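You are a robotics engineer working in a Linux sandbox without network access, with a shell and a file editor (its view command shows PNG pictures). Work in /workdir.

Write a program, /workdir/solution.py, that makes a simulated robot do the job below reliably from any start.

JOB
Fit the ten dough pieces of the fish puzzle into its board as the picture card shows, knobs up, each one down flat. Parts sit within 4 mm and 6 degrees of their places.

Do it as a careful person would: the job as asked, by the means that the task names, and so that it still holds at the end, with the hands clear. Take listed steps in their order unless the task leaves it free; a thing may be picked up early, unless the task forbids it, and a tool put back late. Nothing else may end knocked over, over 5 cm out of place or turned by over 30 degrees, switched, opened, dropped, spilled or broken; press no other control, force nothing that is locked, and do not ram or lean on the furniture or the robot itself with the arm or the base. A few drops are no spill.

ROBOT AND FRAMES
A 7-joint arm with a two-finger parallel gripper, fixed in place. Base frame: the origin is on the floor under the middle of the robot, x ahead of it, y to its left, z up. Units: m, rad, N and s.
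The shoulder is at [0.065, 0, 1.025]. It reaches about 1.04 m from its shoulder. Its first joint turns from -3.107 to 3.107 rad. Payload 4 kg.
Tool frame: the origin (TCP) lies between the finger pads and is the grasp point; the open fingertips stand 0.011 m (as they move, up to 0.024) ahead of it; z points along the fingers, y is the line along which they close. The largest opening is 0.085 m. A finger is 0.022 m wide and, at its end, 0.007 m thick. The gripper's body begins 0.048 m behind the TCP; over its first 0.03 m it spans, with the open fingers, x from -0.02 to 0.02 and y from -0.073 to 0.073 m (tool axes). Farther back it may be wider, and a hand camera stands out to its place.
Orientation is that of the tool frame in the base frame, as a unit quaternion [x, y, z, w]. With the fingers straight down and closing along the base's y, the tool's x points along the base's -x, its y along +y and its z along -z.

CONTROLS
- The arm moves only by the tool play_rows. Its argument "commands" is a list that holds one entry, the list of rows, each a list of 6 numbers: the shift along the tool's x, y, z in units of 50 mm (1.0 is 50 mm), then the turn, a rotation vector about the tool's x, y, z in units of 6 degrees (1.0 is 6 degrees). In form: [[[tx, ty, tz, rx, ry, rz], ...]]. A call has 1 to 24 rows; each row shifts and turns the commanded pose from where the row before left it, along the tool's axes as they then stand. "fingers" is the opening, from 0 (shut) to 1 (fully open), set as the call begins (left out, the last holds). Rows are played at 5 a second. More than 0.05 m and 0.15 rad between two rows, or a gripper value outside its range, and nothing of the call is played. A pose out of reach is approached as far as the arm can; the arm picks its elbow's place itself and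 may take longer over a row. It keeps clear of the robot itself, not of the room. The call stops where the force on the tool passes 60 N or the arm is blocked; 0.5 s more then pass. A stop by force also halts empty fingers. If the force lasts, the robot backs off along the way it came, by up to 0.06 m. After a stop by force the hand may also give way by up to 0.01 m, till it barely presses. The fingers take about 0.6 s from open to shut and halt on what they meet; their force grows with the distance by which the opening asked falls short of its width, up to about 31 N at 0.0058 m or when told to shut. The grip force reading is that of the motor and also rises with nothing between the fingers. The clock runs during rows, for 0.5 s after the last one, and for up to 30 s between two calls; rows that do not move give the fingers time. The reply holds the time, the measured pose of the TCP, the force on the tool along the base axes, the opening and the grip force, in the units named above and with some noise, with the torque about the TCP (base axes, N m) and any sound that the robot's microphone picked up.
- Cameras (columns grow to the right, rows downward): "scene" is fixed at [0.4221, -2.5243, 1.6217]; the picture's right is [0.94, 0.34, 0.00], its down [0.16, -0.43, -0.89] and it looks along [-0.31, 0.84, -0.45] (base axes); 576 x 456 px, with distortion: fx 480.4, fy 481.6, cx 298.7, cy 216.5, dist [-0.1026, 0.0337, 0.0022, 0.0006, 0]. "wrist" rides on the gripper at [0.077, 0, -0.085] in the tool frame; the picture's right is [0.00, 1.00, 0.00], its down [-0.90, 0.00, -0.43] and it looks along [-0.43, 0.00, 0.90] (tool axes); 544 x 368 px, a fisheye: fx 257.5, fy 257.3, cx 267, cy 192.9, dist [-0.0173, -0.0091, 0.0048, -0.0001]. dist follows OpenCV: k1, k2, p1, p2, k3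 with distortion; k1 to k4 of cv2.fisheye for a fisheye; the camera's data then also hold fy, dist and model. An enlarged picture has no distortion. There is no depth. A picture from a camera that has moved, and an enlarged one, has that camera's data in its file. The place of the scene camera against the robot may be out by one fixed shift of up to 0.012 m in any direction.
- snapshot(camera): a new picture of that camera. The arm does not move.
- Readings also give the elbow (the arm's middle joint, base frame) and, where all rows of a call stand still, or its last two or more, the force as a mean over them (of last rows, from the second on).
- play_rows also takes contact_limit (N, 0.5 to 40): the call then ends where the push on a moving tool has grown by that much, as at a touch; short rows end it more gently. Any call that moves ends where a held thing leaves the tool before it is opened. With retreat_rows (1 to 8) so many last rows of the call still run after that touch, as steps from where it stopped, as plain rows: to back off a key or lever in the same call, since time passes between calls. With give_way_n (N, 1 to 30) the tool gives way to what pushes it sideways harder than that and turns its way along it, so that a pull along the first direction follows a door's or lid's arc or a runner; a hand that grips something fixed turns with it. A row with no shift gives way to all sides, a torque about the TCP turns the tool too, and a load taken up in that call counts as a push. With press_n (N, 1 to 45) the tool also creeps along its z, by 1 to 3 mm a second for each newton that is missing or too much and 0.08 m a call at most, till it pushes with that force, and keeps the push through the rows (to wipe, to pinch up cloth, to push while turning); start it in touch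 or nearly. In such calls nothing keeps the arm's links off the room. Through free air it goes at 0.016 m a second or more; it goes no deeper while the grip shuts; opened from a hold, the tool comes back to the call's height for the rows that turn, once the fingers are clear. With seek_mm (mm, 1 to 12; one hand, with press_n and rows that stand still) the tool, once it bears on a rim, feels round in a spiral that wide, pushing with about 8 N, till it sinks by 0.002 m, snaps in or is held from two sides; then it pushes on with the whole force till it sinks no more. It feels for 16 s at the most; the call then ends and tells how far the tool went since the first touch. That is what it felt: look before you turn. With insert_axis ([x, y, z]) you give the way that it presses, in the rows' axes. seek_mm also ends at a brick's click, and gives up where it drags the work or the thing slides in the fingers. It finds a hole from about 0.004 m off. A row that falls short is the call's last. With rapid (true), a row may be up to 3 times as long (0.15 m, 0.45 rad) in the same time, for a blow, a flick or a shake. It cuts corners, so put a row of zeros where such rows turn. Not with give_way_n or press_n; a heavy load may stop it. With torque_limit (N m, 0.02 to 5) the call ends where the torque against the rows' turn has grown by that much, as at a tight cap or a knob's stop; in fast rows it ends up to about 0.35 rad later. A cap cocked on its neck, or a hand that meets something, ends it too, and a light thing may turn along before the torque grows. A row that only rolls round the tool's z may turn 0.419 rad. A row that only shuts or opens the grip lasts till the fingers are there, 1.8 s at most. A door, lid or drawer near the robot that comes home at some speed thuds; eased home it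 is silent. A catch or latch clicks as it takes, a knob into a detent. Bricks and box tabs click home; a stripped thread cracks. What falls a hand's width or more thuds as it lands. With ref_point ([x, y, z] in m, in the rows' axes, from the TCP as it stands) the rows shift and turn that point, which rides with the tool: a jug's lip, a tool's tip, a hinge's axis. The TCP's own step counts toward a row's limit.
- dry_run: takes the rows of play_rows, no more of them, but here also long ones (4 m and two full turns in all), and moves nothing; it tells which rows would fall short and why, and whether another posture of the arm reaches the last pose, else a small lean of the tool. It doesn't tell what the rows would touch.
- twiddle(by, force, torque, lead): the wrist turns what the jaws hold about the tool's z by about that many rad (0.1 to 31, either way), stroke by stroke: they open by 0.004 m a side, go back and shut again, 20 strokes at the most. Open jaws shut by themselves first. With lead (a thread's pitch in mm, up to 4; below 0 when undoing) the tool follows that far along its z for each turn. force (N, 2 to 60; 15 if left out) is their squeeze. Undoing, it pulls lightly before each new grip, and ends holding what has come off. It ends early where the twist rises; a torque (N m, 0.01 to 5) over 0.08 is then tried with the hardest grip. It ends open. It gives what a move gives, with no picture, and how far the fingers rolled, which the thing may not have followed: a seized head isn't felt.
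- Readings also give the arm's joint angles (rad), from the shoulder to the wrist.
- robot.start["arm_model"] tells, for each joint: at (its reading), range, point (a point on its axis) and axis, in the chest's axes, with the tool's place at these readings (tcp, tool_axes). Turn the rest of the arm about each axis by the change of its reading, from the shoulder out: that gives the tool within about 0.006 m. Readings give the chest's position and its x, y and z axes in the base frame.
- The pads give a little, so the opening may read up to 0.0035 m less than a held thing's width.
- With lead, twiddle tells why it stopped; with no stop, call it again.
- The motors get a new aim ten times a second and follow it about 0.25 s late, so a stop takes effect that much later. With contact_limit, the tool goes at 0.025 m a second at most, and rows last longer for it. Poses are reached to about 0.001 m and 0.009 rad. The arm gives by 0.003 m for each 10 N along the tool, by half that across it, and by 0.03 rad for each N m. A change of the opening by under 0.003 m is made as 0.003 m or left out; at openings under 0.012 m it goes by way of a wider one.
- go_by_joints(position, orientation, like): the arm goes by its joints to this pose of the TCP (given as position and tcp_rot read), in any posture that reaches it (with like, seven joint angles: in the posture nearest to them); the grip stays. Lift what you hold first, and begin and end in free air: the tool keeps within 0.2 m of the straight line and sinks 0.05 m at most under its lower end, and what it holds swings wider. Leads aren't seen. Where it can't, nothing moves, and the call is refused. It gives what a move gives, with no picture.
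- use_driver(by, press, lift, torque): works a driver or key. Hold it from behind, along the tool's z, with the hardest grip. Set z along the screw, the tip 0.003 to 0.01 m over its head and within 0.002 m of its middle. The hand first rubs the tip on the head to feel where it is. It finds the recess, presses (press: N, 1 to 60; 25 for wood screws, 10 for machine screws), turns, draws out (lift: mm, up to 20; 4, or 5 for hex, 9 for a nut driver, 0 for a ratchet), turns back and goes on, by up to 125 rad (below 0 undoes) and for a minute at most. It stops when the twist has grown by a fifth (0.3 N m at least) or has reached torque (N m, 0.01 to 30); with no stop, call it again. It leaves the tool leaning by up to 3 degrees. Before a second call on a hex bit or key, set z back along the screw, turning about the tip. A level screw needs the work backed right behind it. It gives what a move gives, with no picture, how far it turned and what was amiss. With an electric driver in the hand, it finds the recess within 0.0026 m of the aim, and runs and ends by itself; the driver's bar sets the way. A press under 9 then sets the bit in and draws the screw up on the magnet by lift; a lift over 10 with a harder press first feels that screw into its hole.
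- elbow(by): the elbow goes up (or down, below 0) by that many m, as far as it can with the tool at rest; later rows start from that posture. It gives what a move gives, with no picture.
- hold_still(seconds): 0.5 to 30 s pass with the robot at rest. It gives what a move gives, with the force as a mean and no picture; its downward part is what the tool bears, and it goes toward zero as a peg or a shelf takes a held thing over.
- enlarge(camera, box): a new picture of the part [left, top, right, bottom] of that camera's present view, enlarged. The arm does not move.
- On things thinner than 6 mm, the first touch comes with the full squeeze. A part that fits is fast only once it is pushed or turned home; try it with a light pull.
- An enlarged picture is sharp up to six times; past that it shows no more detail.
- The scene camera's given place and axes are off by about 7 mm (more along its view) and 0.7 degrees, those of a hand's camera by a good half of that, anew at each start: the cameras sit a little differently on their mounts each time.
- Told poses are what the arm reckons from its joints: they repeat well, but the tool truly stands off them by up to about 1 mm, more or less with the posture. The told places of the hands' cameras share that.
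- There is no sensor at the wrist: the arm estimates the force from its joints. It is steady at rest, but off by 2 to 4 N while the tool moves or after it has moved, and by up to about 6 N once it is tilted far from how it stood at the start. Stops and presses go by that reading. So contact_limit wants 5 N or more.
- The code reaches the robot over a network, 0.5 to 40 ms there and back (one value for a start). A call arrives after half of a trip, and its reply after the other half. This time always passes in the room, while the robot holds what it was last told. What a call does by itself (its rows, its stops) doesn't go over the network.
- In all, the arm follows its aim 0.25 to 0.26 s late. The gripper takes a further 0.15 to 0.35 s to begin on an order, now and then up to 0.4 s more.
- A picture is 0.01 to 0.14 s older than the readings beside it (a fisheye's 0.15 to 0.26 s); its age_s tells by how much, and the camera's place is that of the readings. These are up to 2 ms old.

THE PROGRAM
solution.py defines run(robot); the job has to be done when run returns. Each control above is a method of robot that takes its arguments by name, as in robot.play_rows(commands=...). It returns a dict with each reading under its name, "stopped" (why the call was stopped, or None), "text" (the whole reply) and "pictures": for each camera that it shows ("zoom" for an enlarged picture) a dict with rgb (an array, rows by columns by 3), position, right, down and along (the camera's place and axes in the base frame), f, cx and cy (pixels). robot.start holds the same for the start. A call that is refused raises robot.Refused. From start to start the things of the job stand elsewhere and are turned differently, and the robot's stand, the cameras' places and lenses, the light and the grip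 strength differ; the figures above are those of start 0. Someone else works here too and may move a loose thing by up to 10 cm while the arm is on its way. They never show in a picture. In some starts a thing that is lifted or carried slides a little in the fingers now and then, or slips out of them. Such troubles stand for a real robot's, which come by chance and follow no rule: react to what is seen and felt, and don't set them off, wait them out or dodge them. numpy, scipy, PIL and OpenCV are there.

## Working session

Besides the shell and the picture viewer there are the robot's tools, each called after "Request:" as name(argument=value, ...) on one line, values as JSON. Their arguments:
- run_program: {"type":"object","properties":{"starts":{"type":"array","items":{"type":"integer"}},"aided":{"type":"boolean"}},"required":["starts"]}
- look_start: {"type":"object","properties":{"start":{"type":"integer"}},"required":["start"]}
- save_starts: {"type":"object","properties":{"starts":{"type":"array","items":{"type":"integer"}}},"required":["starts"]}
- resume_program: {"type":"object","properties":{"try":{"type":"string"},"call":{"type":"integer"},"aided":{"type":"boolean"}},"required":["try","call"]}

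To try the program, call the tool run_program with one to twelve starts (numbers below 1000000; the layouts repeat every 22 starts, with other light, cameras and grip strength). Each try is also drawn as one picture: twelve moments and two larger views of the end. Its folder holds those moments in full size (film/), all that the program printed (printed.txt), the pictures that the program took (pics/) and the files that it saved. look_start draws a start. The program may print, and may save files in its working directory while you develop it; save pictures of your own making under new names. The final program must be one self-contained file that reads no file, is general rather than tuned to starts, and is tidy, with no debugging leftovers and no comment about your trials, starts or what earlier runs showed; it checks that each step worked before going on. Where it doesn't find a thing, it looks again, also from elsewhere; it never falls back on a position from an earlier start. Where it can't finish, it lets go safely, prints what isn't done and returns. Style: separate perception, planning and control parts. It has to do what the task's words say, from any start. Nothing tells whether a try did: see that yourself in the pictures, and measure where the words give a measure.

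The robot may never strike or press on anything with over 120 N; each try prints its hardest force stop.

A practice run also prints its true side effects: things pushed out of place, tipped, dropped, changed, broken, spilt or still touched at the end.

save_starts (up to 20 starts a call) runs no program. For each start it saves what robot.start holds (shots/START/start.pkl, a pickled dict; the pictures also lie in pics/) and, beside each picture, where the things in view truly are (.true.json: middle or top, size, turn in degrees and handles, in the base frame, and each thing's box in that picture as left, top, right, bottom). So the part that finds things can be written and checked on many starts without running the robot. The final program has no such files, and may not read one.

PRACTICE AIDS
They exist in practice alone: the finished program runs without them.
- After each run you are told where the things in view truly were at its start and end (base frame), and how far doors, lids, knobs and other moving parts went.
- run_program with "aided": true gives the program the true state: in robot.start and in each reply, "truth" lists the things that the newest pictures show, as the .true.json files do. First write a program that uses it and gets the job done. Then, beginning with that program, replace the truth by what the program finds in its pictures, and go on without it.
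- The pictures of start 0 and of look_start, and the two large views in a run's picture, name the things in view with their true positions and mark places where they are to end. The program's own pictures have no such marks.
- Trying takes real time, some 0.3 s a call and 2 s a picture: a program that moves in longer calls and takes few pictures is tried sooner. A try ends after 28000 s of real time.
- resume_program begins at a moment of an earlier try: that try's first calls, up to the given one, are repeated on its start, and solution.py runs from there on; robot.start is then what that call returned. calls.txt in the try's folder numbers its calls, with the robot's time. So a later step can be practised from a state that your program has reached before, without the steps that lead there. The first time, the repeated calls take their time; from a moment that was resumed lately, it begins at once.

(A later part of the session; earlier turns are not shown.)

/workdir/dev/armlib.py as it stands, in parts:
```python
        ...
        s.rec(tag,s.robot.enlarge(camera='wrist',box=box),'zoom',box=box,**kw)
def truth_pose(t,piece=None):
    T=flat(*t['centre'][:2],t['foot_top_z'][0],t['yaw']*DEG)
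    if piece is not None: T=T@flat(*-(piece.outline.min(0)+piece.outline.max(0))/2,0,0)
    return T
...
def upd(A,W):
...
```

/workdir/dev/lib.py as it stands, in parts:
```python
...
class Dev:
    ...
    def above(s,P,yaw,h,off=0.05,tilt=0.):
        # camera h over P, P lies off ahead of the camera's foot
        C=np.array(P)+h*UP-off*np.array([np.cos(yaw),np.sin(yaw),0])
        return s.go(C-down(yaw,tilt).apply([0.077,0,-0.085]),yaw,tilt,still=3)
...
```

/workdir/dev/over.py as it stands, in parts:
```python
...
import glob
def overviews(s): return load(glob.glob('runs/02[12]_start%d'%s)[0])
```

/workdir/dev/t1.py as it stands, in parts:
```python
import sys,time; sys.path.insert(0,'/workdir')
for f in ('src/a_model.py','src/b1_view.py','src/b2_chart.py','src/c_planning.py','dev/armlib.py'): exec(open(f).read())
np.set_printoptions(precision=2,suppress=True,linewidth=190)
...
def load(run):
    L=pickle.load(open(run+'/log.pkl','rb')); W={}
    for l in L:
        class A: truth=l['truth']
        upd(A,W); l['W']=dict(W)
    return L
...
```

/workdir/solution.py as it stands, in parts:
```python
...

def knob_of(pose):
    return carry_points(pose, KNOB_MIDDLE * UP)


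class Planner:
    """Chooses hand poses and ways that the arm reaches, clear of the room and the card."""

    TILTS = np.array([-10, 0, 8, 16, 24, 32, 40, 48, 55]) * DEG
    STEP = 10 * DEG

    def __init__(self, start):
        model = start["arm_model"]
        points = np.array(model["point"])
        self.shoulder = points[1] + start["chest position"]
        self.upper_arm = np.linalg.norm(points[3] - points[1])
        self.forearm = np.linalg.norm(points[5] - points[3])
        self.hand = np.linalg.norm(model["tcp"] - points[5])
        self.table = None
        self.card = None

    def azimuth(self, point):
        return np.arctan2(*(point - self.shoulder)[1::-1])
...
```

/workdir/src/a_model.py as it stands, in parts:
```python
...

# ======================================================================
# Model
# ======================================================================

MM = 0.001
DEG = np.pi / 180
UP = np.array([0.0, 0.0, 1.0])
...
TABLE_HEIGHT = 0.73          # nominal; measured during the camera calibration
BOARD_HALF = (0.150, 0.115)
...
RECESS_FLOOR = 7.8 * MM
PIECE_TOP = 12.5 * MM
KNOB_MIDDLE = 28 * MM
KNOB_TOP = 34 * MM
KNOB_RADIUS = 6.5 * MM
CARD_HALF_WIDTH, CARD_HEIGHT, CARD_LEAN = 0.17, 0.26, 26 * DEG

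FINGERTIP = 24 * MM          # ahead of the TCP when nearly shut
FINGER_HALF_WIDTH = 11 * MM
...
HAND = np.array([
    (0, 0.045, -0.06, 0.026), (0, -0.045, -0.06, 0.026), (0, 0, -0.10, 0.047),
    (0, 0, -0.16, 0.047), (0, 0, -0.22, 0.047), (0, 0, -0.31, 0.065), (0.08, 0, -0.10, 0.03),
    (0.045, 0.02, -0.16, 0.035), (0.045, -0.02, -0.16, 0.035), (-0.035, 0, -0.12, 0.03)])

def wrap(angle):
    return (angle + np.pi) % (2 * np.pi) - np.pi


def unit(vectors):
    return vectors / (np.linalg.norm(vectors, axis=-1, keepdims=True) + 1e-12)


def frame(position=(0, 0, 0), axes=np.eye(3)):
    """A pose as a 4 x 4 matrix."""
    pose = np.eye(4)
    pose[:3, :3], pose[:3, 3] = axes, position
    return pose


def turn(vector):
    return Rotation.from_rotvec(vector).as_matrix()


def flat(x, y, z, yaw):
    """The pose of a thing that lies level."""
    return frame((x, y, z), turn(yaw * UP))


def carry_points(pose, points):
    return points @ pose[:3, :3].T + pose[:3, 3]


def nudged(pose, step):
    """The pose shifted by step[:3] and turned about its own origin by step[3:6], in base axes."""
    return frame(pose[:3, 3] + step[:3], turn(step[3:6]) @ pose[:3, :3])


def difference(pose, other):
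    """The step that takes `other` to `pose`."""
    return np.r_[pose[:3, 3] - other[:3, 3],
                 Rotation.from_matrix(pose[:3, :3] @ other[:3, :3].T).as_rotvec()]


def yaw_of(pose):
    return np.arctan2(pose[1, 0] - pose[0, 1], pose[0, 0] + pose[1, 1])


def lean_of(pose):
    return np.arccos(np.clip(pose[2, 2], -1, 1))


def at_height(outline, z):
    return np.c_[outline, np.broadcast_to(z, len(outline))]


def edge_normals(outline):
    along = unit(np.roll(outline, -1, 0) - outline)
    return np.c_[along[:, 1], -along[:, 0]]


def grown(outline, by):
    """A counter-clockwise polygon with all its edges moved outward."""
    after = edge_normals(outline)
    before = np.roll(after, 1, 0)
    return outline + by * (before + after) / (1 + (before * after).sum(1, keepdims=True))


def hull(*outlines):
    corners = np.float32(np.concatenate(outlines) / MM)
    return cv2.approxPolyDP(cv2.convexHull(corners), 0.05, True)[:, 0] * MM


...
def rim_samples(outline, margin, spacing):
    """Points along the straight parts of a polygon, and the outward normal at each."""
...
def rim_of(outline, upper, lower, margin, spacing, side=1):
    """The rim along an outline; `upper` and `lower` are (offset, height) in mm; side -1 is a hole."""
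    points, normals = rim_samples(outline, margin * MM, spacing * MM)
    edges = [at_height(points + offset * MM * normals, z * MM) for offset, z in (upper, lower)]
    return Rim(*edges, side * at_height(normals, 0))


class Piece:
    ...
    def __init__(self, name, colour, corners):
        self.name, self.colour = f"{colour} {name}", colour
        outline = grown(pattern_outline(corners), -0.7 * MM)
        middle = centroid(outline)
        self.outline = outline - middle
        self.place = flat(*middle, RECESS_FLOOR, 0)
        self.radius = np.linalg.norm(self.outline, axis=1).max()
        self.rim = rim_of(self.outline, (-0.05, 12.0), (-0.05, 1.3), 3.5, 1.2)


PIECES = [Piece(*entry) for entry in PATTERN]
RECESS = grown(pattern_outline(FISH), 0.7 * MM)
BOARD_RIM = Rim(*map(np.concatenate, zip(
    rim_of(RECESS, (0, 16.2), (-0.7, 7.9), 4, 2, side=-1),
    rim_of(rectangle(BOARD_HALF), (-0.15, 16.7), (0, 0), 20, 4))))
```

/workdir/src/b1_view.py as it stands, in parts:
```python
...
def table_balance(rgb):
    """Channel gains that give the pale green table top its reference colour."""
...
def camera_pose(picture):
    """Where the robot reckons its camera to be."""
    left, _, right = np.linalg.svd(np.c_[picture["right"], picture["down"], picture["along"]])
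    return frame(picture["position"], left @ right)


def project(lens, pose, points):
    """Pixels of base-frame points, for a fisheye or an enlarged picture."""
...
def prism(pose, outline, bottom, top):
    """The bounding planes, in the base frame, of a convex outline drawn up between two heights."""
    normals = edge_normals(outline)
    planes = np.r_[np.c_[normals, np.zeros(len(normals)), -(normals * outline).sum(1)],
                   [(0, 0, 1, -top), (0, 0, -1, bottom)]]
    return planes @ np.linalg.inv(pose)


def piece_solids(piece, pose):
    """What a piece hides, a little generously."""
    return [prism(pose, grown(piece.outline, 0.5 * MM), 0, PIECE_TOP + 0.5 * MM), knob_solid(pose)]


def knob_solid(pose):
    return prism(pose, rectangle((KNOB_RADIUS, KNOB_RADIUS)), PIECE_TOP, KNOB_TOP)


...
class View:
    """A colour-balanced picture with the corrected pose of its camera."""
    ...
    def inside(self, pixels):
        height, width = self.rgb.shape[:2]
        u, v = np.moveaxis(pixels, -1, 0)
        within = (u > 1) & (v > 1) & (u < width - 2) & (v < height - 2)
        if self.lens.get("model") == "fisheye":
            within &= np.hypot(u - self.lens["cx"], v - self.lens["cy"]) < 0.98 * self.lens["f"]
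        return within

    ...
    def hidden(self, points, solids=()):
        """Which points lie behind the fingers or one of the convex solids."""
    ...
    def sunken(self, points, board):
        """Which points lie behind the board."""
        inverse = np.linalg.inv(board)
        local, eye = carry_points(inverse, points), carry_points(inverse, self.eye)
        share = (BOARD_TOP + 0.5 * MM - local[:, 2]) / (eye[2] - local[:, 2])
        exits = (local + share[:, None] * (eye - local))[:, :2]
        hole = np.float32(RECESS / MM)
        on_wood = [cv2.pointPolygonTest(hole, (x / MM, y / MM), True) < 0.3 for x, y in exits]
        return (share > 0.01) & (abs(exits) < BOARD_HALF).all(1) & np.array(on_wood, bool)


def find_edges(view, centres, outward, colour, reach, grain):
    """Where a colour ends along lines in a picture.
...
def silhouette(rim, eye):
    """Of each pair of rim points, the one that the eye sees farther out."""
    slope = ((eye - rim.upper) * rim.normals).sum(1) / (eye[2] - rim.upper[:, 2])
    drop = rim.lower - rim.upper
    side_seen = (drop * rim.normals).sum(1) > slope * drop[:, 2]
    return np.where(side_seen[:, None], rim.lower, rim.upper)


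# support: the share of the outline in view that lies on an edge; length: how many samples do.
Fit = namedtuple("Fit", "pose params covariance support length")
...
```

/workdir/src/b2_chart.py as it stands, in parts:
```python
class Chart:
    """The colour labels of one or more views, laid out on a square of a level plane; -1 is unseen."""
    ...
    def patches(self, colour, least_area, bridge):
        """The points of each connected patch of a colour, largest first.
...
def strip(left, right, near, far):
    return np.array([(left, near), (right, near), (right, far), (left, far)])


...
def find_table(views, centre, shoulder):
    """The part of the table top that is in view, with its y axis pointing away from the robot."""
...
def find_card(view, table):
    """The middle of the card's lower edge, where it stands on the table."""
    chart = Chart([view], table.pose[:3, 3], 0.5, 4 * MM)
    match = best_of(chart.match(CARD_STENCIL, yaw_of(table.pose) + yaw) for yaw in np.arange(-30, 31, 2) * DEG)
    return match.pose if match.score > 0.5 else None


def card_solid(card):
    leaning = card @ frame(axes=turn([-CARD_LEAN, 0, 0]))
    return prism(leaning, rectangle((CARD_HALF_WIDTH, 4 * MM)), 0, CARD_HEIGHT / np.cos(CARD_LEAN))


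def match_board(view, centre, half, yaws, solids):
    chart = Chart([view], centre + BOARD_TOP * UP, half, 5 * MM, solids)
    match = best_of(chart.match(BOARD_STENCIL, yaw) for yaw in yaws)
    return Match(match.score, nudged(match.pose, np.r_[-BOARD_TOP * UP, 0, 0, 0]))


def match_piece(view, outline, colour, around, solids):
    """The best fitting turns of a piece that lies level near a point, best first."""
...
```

View /workdir/pics/m1.png

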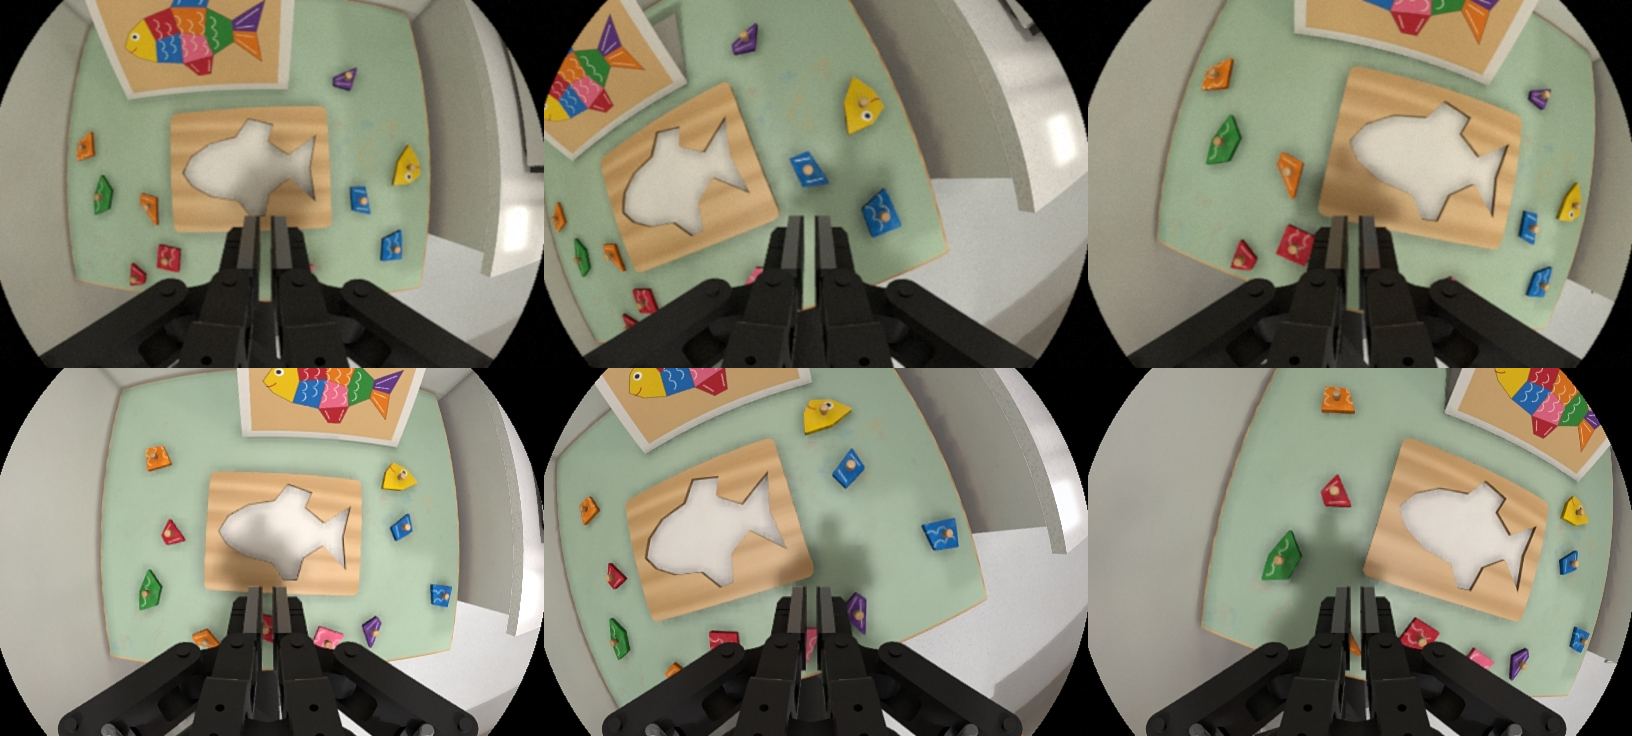

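View /workdir/pics/m.png

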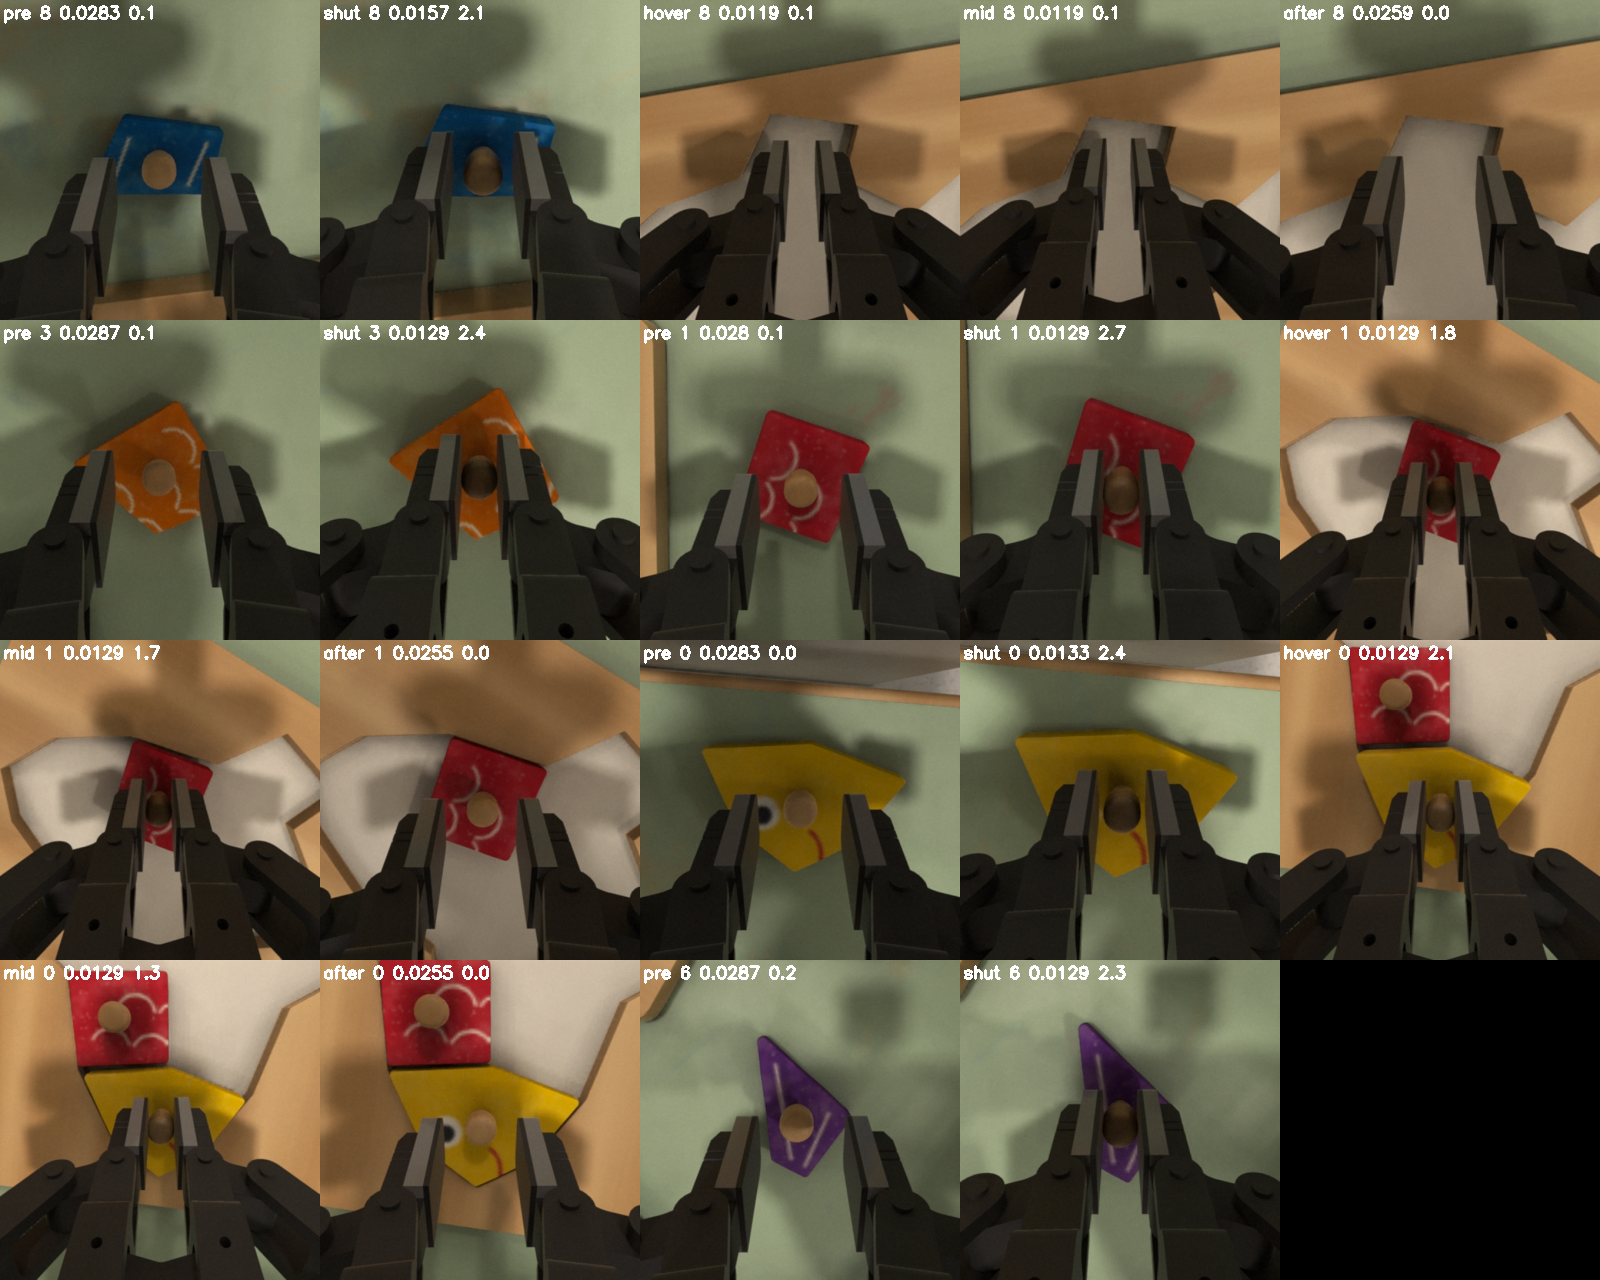

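```bash
cd /workdir; cat dev/e10.py; head -c 2500 runs/020_start1/printed.txt; echo; head -c 2500 runs/020_start7/printed.txt; python - <<'E'
exec(open('dev/t1.py').read().split("if __name__")[0])
L=load('runs/011_start0')
for l in L[1:3]+L[13:15]:
    p=l['pic']; print(l['tag'],p['rgb'].shape,{k:(np.round(v,3) if k not in('model',) else v) for k,v in p.items() if k!='rgb'},l.get('box'))
E
```

```text
import time
def run(robot):
    pl=Planner(robot.start); A=Arm(robot,pl); W={}; rng=np.random.default_rng(int(abs(robot.start['position'][0])*1e5)); Z=[[0.]*6]; out=open('out.txt','w')
    def call(rows,**kw):
        t0=A.state['t']; A.state=robot.play_rows(commands=[rows],**kw); s=A.state
        return '%.1f/%.1f/%.1f%s'%(s['t']-t0,s['grip_width']*1e3,s['grip_force'],'S' if s['stopped'] else '')
    A.report=lambda t:None
    A.travel(pl.facing(pl.around(45*DEG,0.52,1.1),0,0.4),still=2); A.snap('over'); upd(A,W)
    w=lambda:'%.1f'%(A.state['grip_width']*1e3)
    for i in range(10):
        if i not in W or not 0.4<pl.radius(W[i][:3,3])<0.76: continue
        a=pl.facing(knob_of(W[i]),0,16*DEG); A.follow([A.stance.level(0.83)]); A.follow([a.level(0.83)],fingers=0.33); A.follow([a.raised(0.03)]); A.settle(a.raised(0.03))
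        for k in range(4):
            f=rng.uniform(0.105,0.14); o=[]
            for j in range(2): o.append(w()); call(Z,fingers=f); o.append(w()); call(Z,fingers=0.33)
            o.append(w()); A.follow([a],step=0.015)
            o.append('|'); o.append(call(Z,fingers=f)); o+=[call(Z) for j in range(4)]
            print('%.2f'%(f*85),i,k,*o,file=out); call(Z,fingers=0.33); A.follow([a.raised(0.03)],step=0.015)
            if 'S' in ''.join(o): break
    out.close()

cal (368, 544, 3) {'position': array([0.49, 0.46, 1.01]), 'right': array([ 0.73, -0.68, -0.01]), 'down': array([-0.68, -0.73,  0.03]), 'along': array([-0.02, -0.02, -1.  ]), 'f': np.float64(257.5), 'cx': np.float64(267.0), 'cy': np.float64(192.9), 'fy': np.float64(257.3), 'dist': array([-0.02, -0.01,  0.01, -0.  ]), 'model': 'fisheye', 'age_s': np.float64(0.248)} None
cal (544, 544, 3) {'position': array([0.49, 0.46, 1.01]), 'right': array([ 0.73, -0.68, -0.01]), 'down': array([-0.68, -0.73,  0.03]), 'along': array([-0.02, -0.02, -1.  ]), 'f': np.float64(551.3), 'cx': np.float64(271.8), 'cy': np.float64(224.8), 'age_s': np.float64(0.225)} [159, 102, 375, 317]
pre (544, 544, 3) {'position': array([0.66, 0.25, 0.91]), 'right': array([-0.77, -0.64,  0.01]), 'down': array([-0.63,  0.76,  0.17]), 'along': array([-0.11,  0.12, -0.99]), 'f': np.float64(654.6), 'cx': np.float64(273.5), 'cy': np.float64(213.8), 'age_s': np.float64(0.239)} [172, 119, 361, 304]
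open (544, 544, 3) {'position': array([0.66, 0.25, 0.88]), 'right': array([-0.77, -0.64,  0.01]), 'down': array([-0.63,  0.76,  0.17]), 'along': array([-0.11,  0.12, -0.99]), 'f': np.float64(600.3), 'cx': np.float64(279.5), 'cy': np.float64(173.0), 'age_s': np.float64(0.247)} [165, 131, 364, 322]
```

```bash
cd /workdir; cat runs/020_start*/out.txt | sort -n | awk '{print $1,$5,$7,$10,$11,$12,$13,$14}' | awk 'NR%1==0' | head -90
```

```text
8.93 8.5 8.8 1.1/11.6/9.9 0.7/11.2/8.2 0.7/11.2/7.0 0.7/11.2/7.1 0.7/11.2/6.9
8.97 8.4 9.1 1.2/11.6/8.4 0.7/11.2/6.8 0.7/11.2/6.5 0.7/11.2/6.0 0.7/11.2/6.1
9.05 8.8 9.2 1.1/11.6/10.3 0.8/10.9/7.9 0.7/10.9/7.4 0.7/10.9/7.0 0.7/10.9/7.0
9.06 8.8 9.9 1.2/12.1/10.2 0.7/11.2/7.5 0.7/11.2/7.5 0.7/11.2/7.0 0.7/11.2/6.7
9.13 10.1 10.1 1.1/11.6/9.8 0.7/11.2/7.5 0.7/10.8/6.6 0.7/10.8/6.6 0.7/10.8/6.2
9.15 9.2 8.5 1.3/11.2/8.9 0.7/11.2/7.7 0.7/11.2/8.0 0.7/11.2/7.2 0.8/11.2/7.6
9.16 9.1 8.4 1.3/11.2/7.9 0.7/10.8/6.0 0.7/10.8/6.9 0.7/10.8/6.5 0.7/10.8/5.8
9.19 8.8 9.5 1.1/11.2/7.9 0.7/11.2/6.4 0.7/11.2/6.3 0.7/11.2/7.1 0.7/11.2/6.0
9.22 8.7 10.1 1.1/11.2/9.1 1.2/10.8/5.0 0.7/10.8/5.6 0.7/10.8/5.9 0.7/10.8/5.6
9.23 8.4 9.2 1.2/12.1/9.3 0.7/11.2/6.5 0.7/11.2/6.4 0.7/11.2/5.5 0.7/11.2/6.3
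9.24 8.7 10.1 1.1/11.6/8.6 0.7/10.8/6.3 0.7/10.8/5.8 0.7/10.8/5.4 0.7/10.8/5.9
9.27 9.7 9.2 1.2/9.9/0.1 0.7/9.9/0.1 0.7/9.9/0.0 0.7/9.9/0.0 0.7/9.9/0.0
9.27 9.5 9.2 1.1/11.6/9.3 0.7/11.2/8.4 0.7/11.2/7.3 0.7/11.2/8.2 0.7/11.2/7.3
9.30 9.2 9.9 1.1/11.9/10.2 0.7/11.2/7.5 0.7/11.2/7.0 0.7/11.2/6.9 0.7/11.2/7.0
9.40 8.7 10.1 1.1/10.1/0.0 0.7/10.1/0.0 0.7/10.1/0.0 0.8/10.1/0.1 0.7/10.1/0.0
9.41 9.2 8.8 1.1/9.7/0.0 0.7/9.7/0.1 0.7/9.7/0.1 0.7/9.7/0.1 0.7/9.7/0.0
9.46 9.5 8.8 1.3/11.9/10.6 0.7/11.2/7.3 0.7/11.2/6.8 0.8/11.2/7.5 0.7/11.2/7.9
9.47 8.7 9.1 1.1/12.3/7.7 0.7/11.6/5.6 0.7/11.6/6.0 0.7/11.6/5.2 0.7/11.6/4.8
9.51 8.7 9.1 1.1/12.0/8.3 0.7/11.2/6.1 0.7/11.2/6.1 0.7/11.2/6.2 0.7/11.2/5.6
9.51 9.2 8.4 1.1/11.7/8.7 0.7/11.2/6.6 0.7/11.2/6.1 0.7/11.2/6.6 0.7/11.2/5.6
9.55 8.8 9.7 1.1/12.1/9.2 0.7/11.7/7.0 0.7/11.7/6.3 0.7/11.7/5.8 0.7/11.7/6.1
9.58 10.1 10.1 1.1/10.1/0.0 0.7/10.1/0.1 0.7/10.1/0.0 0.7/10.1/0.1 0.7/10.1/0.1
9.64 9.9 9.9 1.2/11.9/9.9 0.7/11.2/7.0 0.7/11.2/7.0 0.7/11.2/6.9 0.7/11.2/7.3
9.64 8.7 10.1 1.1/12.3/8.9 0.7/11.6/6.6 0.7/11.6/6.2 0.7/11.6/6.0 0.7/11.6/6.0
9.65 9.7 8.8 1.1/12.3/6.8 0.7/11.7/4.8 0.7/11.7/4.9 0.8/11.7/5.4 0.7/11.7/4.4
9.68 10.1 10.1 1.1/10.1/0.1 0.7/10.1/0.0 0.7/10.1/0.0 0.7/10.1/0.0 0.7/10.1/0.1
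9.71 9.1 10.1 1.1/12.0/11.9 1.4/10.8/4.7 0.7/10.8/4.6 0.7/10.8/4.4 0.7/10.8/4.5
9.71 8.7 9.7 1.1/11.6/6.3 0.7/11.2/5.3 0.7/11.2/4.4 0.7/11.2/4.7 0.7/11.2/5.0
9.76 9.9 9.9 1.1/12.1/6.5 0.7/11.7/4.9 0.7/11.7/4.8 0.7/11.7/4.7 0.7/11.7/4.4
9.81 9.9 9.9 1.1/12.2/7.2 0.7/11.6/5.0 0.7/11.6/4.7 0.7/11.6/4.5 0.7/11.6/4.5
9.83 9.9 9.9 1.3/12.3/5.6 0.8/12.1/4.4 0.7/12.1/4.8 0.7/12.1/4.3 0.7/11.7/3.8
9.84 10.1 10.1 1.1/12.3/8.7 0.7/11.6/6.5 0.7/11.6/5.1 0.7/11.6/5.4 0.8/11.6/5.7
9.86 10.1 10.1 1.2/12.3/8.8 0.7/11.6/6.0 0.7/11.6/6.3 0.7/11.6/5.3 0.8/11.6/5.1
9.89 10.1 10.1 1.1/12.3/7.9 0.7/11.6/5.6 0.8/11.6/5.0 0.7/11.6/5.4 0.7/11.6/5.2
10.02 9.2 10.5 1.1/12.2/6.2 0.8/11.9/4.3 0.7/11.6/4.3 0.7/11.6/4.5 0.7/11.6/4.8
10.13 9.7 9.2 1.1/12.1/5.7 0.7/11.7/4.0 0.7/11.7/4.0 0.7/11.7/4.4 0.8/11.7/3.7
10.17 10.5 10.5 1.1/12.2/6.7 0.7/11.9/4.3 0.7/11.9/3.7 0.7/11.9/4.1 0.7/11.9/4.2
10.17 9.9 9.9 1.3/12.1/5.5 0.7/11.7/4.2 0.8/11.7/4.4 0.7/11.7/4.1 0.7/11.7/4.3
10.32 9.9 9.9 1.2/11.9/6.2 0.7/11.6/4.3 0.7/11.6/4.2 0.7/11.6/4.5 0.7/11.6/4.5
10.32 10.3 10.3 1.1/12.3/6.4 0.8/12.1/4.1 0.7/11.7/3.9 0.7/11.7/4.1 0.7/11.7/3.4
10.34 9.9 9.9 1.1/12.8/7.2 0.8/12.1/6.1 0.7/12.1/4.9 0.7/12.1/4.5 0.7/11.7/4.7
10.34 10.4 10.4 1.2/12.3/6.1 0.6/12.0/4.5 0.8/12.0/4.6 0.7/11.6/4.1 0.7/11.6/4.2
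10.34 10.3 10.3 1.1/12.3/5.9 0.7/12.1/3.9 0.8/12.1/3.1 0.7/12.1/3.7 0.7/12.1/3.9
10.38 10.4 10.4 1.1/12.7/7.1 0.7/12.0/5.4 0.7/12.0/4.4 0.7/11.6/3.5 0.7/11.6/3.7
10.40 9.9 9.9 1.1/11.9/5.8 0.7/11.6/4.5 0.7/11.6/4.7 0.7/11.6/4.3 0.7/11.6/5.0
10.46 10.8 10.8 1.1/12.8/4.9 0.7/12.3/4.0 0.7/12.1/3.9 1.2/18.0/0.1 0.5/20.0/0.0S
10.47 10.8 10.8 1.1/12.7/5.9 0.7/12.0/4.4 0.7/12.0/3.9 0.7/12.0/4.3 0.7/12.0/4.4
10.50 10.4 10.4 1.0/12.3/5.1 0.8/12.0/3.2 0.7/11.6/2.9 0.7/11.6/2.9 0.7/11.6/2.9
10.51 10.8 10.8 1.1/12.8/4.6 0.7/12.3/3.8 0.7/12.1/2.9 0.7/12.1/3.0 0.8/12.1/2.0
10.55 10.9 10.9 1.1/12.2/5.2 0.7/11.9/3.5 0.7/11.9/3.6 0.7/11.9/3.3 0.7/11.9/2.9
10.70 10.9 10.9 1.2/12.2/4.7 0.7/12.2/3.3 0.7/11.9/4.2 0.7/11.9/3.5 0.7/11.9/4.1
10.71 10.5 10.5 1.4/12.2/5.8 0.7/11.9/4.6 0.7/11.6/4.4 0.7/11.6/4.0 0.7/11.6/3.6
10.72 10.3 10.3 1.1/12.3/6.1 0.7/11.7/4.4 0.7/11.7/3.8 0.7/11.7/4.0 0.7/11.7/4.1
10.73 10.4 10.4 1.1/12.0/3.7 0.7/11.6/2.6 0.8/11.6/2.8 0.7/11.6/2.7 0.6/11.6/2.7
10.74 10.4 10.4 1.7/12.0/5.4 0.7/11.6/4.3 0.7/11.6/4.0 0.7/11.6/3.6 0.7/11.6/4.4
10.74 11.2 11.2 1.1/12.7/6.0 0.7/12.0/4.4 0.7/12.0/4.1 0.7/12.0/4.0 0.7/12.0/3.6
10.81 10.5 10.5 1.1/12.2/5.6 0.7/11.9/3.9 0.7/11.9/3.8 0.7/11.9/4.4 0.7/11.9/4.5
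10.82 10.9 10.9 1.1/12.2/5.5 0.7/11.9/3.5 0.7/11.6/2.7 0.8/11.6/3.1 0.7/11.6/3.0
10.83 10.4 10.4 1.1/12.3/4.9 0.7/12.0/3.5 0.7/12.0/3.3 0.7/12.0/3.5 0.7/12.0/3.4
10.89 10.9 10.9 1.5/12.2/6.7 0.7/11.9/4.4 0.7/11.9/3.7 0.7/11.9/4.2 0.8/11.9/3.7
10.90 10.8 10.8 1.1/10.8/0.1 0.7/10.8/0.1 0.7/10.8/0.1 0.7/10.8/0.0 0.8/10.8/0.1
10.92 10.5 10.5 1.1/12.2/5.8 0.7/11.9/4.9 0.7/11.6/4.3 0.7/11.6/3.6 0.7/11.6/3.9
10.93 10.4 10.4 1.2/12.3/4.2 0.6/12.0/3.3 0.8/11.6/2.9 0.7/11.6/3.0 0.7/11.6/3.1
10.95 11.2 11.2 1.1/12.7/6.6 0.7/12.0/4.7 0.7/12.0/2.9 0.7/12.0/3.8 0.7/12.0/3.8
10.96 10.8 10.8 1.1/12.8/6.3 0.8/12.3/4.2 0.7/12.1/3.6 0.7/12.1/3.7 0.7/12.1/3.5
10.98 10.9 10.9 1.1/11.9/5.1 0.7/11.9/4.0 0.7/11.9/3.3 0.7/11.9/3.5 0.7/11.9/3.6
10.99 10.8 10.8 1.1/12.0/4.1 0.7/12.0/3.2 0.7/11.6/2.2 0.7/11.6/2.3 0.7/11.6/2.2
11.04 11.2 11.2 1.1/12.8/4.6 0.7/12.3/3.5 0.7/12.3/3.4 0.7/12.3/2.9 0.7/12.3/2.5
11.04 11.2 11.2 1.1/12.8/4.0 0.7/12.3/2.5 0.7/12.3/2.5 0.7/12.3/2.5 0.7/12.3/2.3
11.05 11.2 11.2 1.1/12.9/4.3 0.7/12.2/3.0 0.7/12.2/2.6 0.7/12.2/2.6 0.7/12.2/2.6
11.13 11.6 11.6 1.2/12.9/4.4 1.2/17.7/0.0 0.5/11.6/0.6S 0.7/11.6/0.9 0.7/11.6/1.5
11.14 10.8 10.8 1.1/12.7/4.5 0.7/12.3/2.7 0.7/12.3/2.6 0.7/12.3/2.0 0.7/12.3/2.8
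11.17 11.6 11.6 1.1/12.7/4.9 0.7/12.0/3.7 0.7/12.0/3.8 0.7/12.0/3.6 0.7/12.0/3.3
11.18 11.7 11.7 0.9/13.2/5.1 0.7/12.8/3.0 0.7/12.3/2.9 0.7/12.3/3.3 0.7/12.3/2.7
11.19 11.2 11.2 0.9/13.1/4.6 0.7/12.7/4.2 0.7/12.3/3.0 0.7/12.3/1.8 0.7/12.3/2.1
11.29 10.8 10.8 1.3/12.3/4.4 0.7/12.3/3.6 0.7/12.1/3.6 0.7/12.1/2.8 0.8/12.1/3.3
11.34 11.6 11.6 1.1/13.3/4.5 0.7/12.9/3.0 0.7/12.2/2.6 1.3/19.7/0.2 0.5/11.2/0.3S
11.35 11.2 11.2 1.1/12.8/4.6 0.8/12.3/3.5 0.7/12.3/3.1 0.7/12.1/2.9 0.7/12.1/2.8
11.37 11.6 11.6 1.1/12.9/5.2 0.7/12.2/3.3 0.7/12.2/2.8 0.7/12.2/2.8 0.7/12.2/2.2
11.37 11.7 11.7 1.1/11.7/0.1 0.7/11.7/0.1 0.7/11.7/0.2 0.8/11.7/0.1 0.7/11.7/0.2
11.39 11.6 11.6 1.1/12.9/4.3 0.8/12.2/2.2 0.7/12.2/2.4 0.7/12.2/2.0 0.7/12.2/2.3
11.39 10.8 10.8 0.9/10.8/0.1 0.7/10.8/0.0 0.7/10.8/0.1 0.7/10.8/0.1 0.7/10.8/0.0
11.44 11.2 11.2 1.1/12.3/4.0 0.7/12.1/2.8 0.7/12.1/2.8 0.7/12.1/2.4 0.7/12.1/2.2
11.45 10.8 10.8 1.1/12.8/6.0 0.7/12.3/4.4 0.7/12.3/3.6 0.7/12.3/3.3 0.7/12.3/2.9
11.57 11.7 11.7 1.1/12.8/3.2 0.7/12.3/2.5 0.7/12.3/1.6 0.7/12.3/1.4 0.7/12.3/1.6
11.58 11.9 11.9 1.1/13.3/4.1 1.2/12.2/1.9 0.7/12.2/1.2 0.8/12.2/2.3 0.7/12.2/1.7
11.65 11.2 11.2 1.2/12.9/4.2 0.7/12.2/2.5 0.7/12.2/2.6 0.7/12.2/2.5 0.7/12.2/2.3
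11.66 11.7 11.7 1.1/12.8/4.5 0.7/12.3/3.3 0.7/12.3/2.6 0.7/12.3/2.8 0.7/12.3/2.4
11.67 11.6 11.6 1.1/12.7/3.7 0.7/12.7/2.9 0.7/12.3/1.5 0.7/12.3/1.8 0.7/12.3/2.3
11.68 11.9 11.9 1.1/12.9/3.0 1.2/12.2/2.6 0.7/12.2/1.9 0.7/12.2/1.9 0.7/12.2/1.6
```

```bash
cd /workdir; python - <<'E'
import re
p='src/a_model.py'; s=open(p).read()
s=s.replace('''def at_height(outline, z):''','''def knob_of(pose):
    return carry_points(pose, KNOB_MIDDLE * UP)


def tool_pose(readings):
    return frame(readings["position"], Rotation.from_quat(readings["tcp_rot"]).as_matrix())


def hand_axes(tool):
    """Level axes that go with a tool pose: away from the camera, along the closing line, and up."""
    closing = unit(tool[:3, 1] * (1, 1, 0))
    return np.c_[np.cross(closing, UP), closing, UP]


def squash(direction, share):
    """The change of shape of a piece that is made narrower along one of its level directions."""
    direction = unit(np.r_[direction[:2], 0, 0])
    return -share * np.outer(direction, direction)


def at_height(outline, z):''')
s=s.replace('''def edge_normals(outline):''','''def carry_outline(pose, outline):
    return outline @ pose[:2, :2].T + pose[:2, 3]


def depth_in(outline, points):
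    """How far points lie inside a polygon; negative outside."""
    polygon = np.float32(outline / MM)
    return np.array([cv2.pointPolygonTest(polygon, (x / MM, y / MM), True) for x, y in points]) * MM


def edge_normals(outline):''')
s=s.replace('''KNOB_RADIUS = 6.5 * MM
''','''KNOB_RADIUS = 6.5 * MM
GRIP_SQUASH = 0.14           # by this share the dough gets narrower between the fingers
''')
s=s.replace('''# ======================================================================
# Model
# ======================================================================

''','''# ======================================================================
# Model
# ======================================================================

''')
s=s.replace('''        self.rim = rim_of(self.outline, (-0.05, 12.0), (-0.05, 1.3), 3.5, 1.2)
''','''        self.rim = rim_of(self.outline, (-0.05, 12.0), (-0.05, 1.3), 3.5, 1.2)

    def offset(self, pose):
        """How far a pose in the board's frame is from the piece's place: distance and angle."""
        step = difference(pose, self.place)
        return np.linalg.norm(step[:2]), abs(step[5])
''')
s=s.replace('''def wrap(angle):''','''class Setback(Exception):
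    """A step did not work; the job recovers and tries again."""


def wrap(angle):''')
open(p,'w').write(s)

p='src/b1_view.py'; s=open(p).read()
s=s.replace('''        hole = np.float32(RECESS / MM)
        on_wood = [cv2.pointPolygonTest(hole, (x / MM, y / MM), True) < 0.3 for x, y in exits]
        return (share > 0.01) & (abs(exits) < BOARD_HALF).all(1) & np.array(on_wood, bool)
''','''        return (share > 0.01) & (abs(exits) < BOARD_HALF).all(1) & (depth_in(RECESS, exits) < 0.3 * MM)
''')
i=s.index('# support: the share of the outline')
s=s[:i]+'''class Trace:
    """The edges of a colour that one view shows near a solid's silhouette."""

    def __init__(self, view, rim, colour, pose, obscured, reach):
        local = silhouette(rim, carry_points(np.linalg.inv(pose), view.eye))
        points = carry_points(pose, local)
        pixels = view.pixels(points)
        out = rim.normals @ np.linalg.inv(pose[:3, :3])
        along = unit(view.pixels(points + MM * np.cross(pose[:3, 2], out)) - pixels)
        outward = along[:, ::-1] * (1, -1)
        grain = ((view.pixels(points + MM * unit(out)) - pixels) * outward).sum(1)
        outward, grain = outward * np.sign(grain)[:, None], abs(grain)
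        seen = view.inside(pixels) & (grain > 0.05) & ~obscured(view, points + 0.8 * MM * out)
        used, offsets, typical = np.flatnonzero(seen), np.zeros(0), 1.0
        if len(used):
            typical = np.median(grain[used])
            offsets, good = find_edges(view, pixels[used], outward[used], colour, reach / MM * typical, typical)
            used, offsets = used[good], offsets[good]
        self.view, self.expected = view, seen.sum()
        self.local, self.outward, self.grain = local[used], outward[used], grain[used]
        self.edges = pixels[used] + offsets[:, None] * self.outward
        # Errors along one edge go together, so a single sample counts for little.
        self.noise = np.full(len(used), max(0.5, 0.8 / typical) * MM)
        self.tolerance = np.full(len(used), max(0.25 * MM, 0.35 / typical * MM, 0.12 * reach))

    def misses(self, pose):
        moved = self.view.pixels(carry_points(pose, self.local))
        return ((moved - self.edges) * self.outward).sum(1) / self.grain * MM


# support: the share of the outline in view that lies on an edge; length: how many samples do.
Fit = namedtuple("Fit", "pose params covariance support length")


def fit_outline(views, rim, colour, build, spread, obscured, reaches):
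    """Fits a solid's silhouette to the edges of its colour.

    `build` turns parameters into the solid's pose, `spread` is how far each parameter may be
    from zero, `obscured` tells which points a view can't see, and `reaches` are the shrinking
    distances (mm) within which edges are sought.
    """
    spread = np.array(spread, float) + 1e-7
    params = np.zeros(len(spread))
    failed = Fit(build(params), params, np.diag(spread ** 2), 0.0, 0)
    for reach in reaches:
        traces = [Trace(view, rim, colour, build(params), obscured, reach * MM) for view in views]
        noise = np.concatenate([trace.noise for trace in traces])
        tolerance = np.concatenate([trace.tolerance for trace in traces])
        if len(noise) < 8:
            return failed

        def misses(trial):
            return np.concatenate([trace.misses(build(trial)) for trace in traces])

        miss = misses(params)
        slopes = np.array([misses(params + 1e-5 * axis) - miss for axis in np.eye(len(params))]).T / 1e-5
        for slack in (4, 2, 1.4, 1, 1):
            weights = 1 / (1 + (miss / (slack * tolerance)) ** 2) ** 2 / noise ** 2
            information = (slopes.T * weights) @ slopes + np.diag(spread ** -2)
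            params = params - np.linalg.solve(information, slopes.T @ (weights * miss) + params / spread ** 2)
            miss = misses(params)
    agreeing = int((abs(miss) < 1.8 * tolerance).sum())
    support = agreeing / sum(trace.expected for trace in traces)
    return Fit(build(params), params, np.linalg.inv(information), support, agreeing)


def solve_mount(views, fits):
    """The correction of the camera's mount and the board's pose that make several fits agree.

    Also returns how well they do, in units of the expected error.
    """
    arm_error = np.diag([0.3 * MM] * 3 + [0.001] * 3) ** 2
    weights = [np.linalg.cholesky(np.linalg.inv(fit.covariance + arm_error)).T for fit in fits]
    seen = [np.linalg.inv(view.pose) @ fit.pose for view, fit in zip(views, fits)]

    def errors(x):
        mount, board = nudged(np.eye(4), x[:6]), flat(*x[6:])
        misfits = [weight @ difference(view.told @ mount @ pose, board)
                   for view, pose, weight in zip(views, seen, weights)]
        return np.r_[np.concatenate(misfits), x[:3] / (4 * MM), x[3:6] / 0.007, (x[8] - TABLE_HEIGHT) / (2 * MM)]

    first = fits[0].pose
    solution = least_squares(errors, np.r_[np.zeros(6), first[:3, 3], yaw_of(first)], x_scale=MM)
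    return nudged(np.eye(4), solution.x[:6]), flat(*solution.x[6:]), np.sqrt(np.mean(solution.fun ** 2))


class Camera:
    """Takes the wrist pictures.  It holds the colour balance and the correction of the mount."""

    def __init__(self, robot, opening):
        self.robot, self.opening = robot, opening
        self.first = robot.start["pictures"]["wrist"]
        self.in_tool = np.linalg.inv(tool_pose(robot.start)) @ camera_pose(self.first)
        self.gains = table_balance(self.first["rgb"])
        self.mount = np.eye(4)

    def view(self, picture):
        tool = camera_pose(picture) @ np.linalg.inv(self.in_tool)
        return View(picture, self.gains, self.mount, tool, self.opening())

    def wide(self, rebalance=False):
        picture = self.robot.snapshot(camera="wrist")["pictures"]["wrist"]
        if rebalance:
            self.gains = table_balance(picture["rgb"])
        return self.view(picture)

    def close(self, tool, point, radius):
        """An enlarged view of a level disc."""
        angles = np.linspace(0, 2 * np.pi, 16)
        circle = point + radius * np.c_[np.cos(angles), np.sin(angles), np.zeros(16)]
        pixels = project(self.first, tool @ self.in_tool @ self.mount, circle)
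        size = np.array(self.first["rgb"].shape[1::-1])
        low = np.clip(pixels.min(0), 0, size - 24)
        high = np.clip(pixels.max(0), low + 24, size)
        reply = self.robot.enlarge(camera="wrist", box=[int(side) for side in (*low, *high)])
        return self.view(reply["pictures"]["zoom"])
'''
open(p,'w').write(s)
E
cat > src/b3_scene.py <<'E'


# A piece as fitted to a picture: its pose, how it is squashed, and the fit itself.
Sighting = namedtuple("Sighting", "pose shape fit")
# The piece in the fingers: its pose in the tool frame and its shape there.
Hold = namedtuple("Hold", "piece pose shape")


def spread_of(shift, rise, lean, yaw, squashing=0.0):
    """Allowances for a piece's fit, from millimetres, degrees and a share of its width."""
    return np.r_[np.array([shift, shift, rise]) * MM, np.array([lean, lean, yaw]) * DEG, squashing]


class Scene:
    """What is known of the table and the things on it."""

    def __init__(self):
        self.height = TABLE_HEIGHT
        self.table = self.card = self.board = self.hold = None
        self.loose = {}     # poses in the base frame
        self.seated = {}    # poses in the board's frame
        self.shapes = {piece: np.eye(4) for piece in PIECES}

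    def missing(self):
        return [piece for piece in PIECES if piece not in self.loose and piece not in self.seated
                and not (self.hold and self.hold.piece is piece)]

    def lying(self):
        """The pose in the base frame of each piece that is known and not held."""
        return {**self.loose, **{piece: self.board @ pose for piece, pose in self.seated.items()}}

    def forget(self, piece):
        self.loose.pop(piece, None)
        self.seated.pop(piece, None)

    def board_gap(self, point):
        """How far a point is from the board, seen from above."""
        local = carry_points(np.linalg.inv(self.board), point)[:2]
        return np.linalg.norm(np.maximum(abs(local) - BOARD_HALF, 0))

    def on_table(self, pose):
        return abs(pose[2, 3] - self.height) < 2.5 * MM and lean_of(pose) < 5 * DEG

    def solids(self, view, but=None):
        """All that may hide something in a view, apart from one piece."""
        bodies = {piece: pose @ self.shapes[piece] for piece, pose in self.lying().items()}
        if self.hold:
            bodies[self.hold.piece] = view.tool @ self.hold.pose @ self.hold.shape
        solids = [solid for piece, pose in bodies.items() if piece is not but
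                  for solid in piece_solids(piece, pose)]
        return solids + self.card_solids()

    def card_solids(self):
        return [] if self.card is None else [card_solid(self.card)]

    # ---- the board ----

    def fit_board(self, view, guess, shift, rise, reaches):
        """The board near a guess; `shift` and `rise` (mm) say how far off that may be."""
        level = flat(*guess[:2, 3], self.height, yaw_of(guess))
        spread = np.array([shift, shift, rise, 3 * rise, 3 * rise, 5 * shift]) * MM
        solids = self.solids(view)
        return fit_outline([view], BOARD_RIM, "wood", lambda step: nudged(level, step), spread,
                           lambda _, points: view.hidden(points, solids), reaches)

    def track_board(self, view):
        """Updates the board from a view; false if it isn't where it was."""
        fit = self.fit_board(view, self.board, 1.5, 0.7, (4, 2, 1))
        print("   board", np.round(difference(fit.pose, self.board) * K, 2), round(fit.support, 2), fit.length)  #D
        if fit.support < 0.5 or fit.length < 25:
            return False
        self.board = fit.pose
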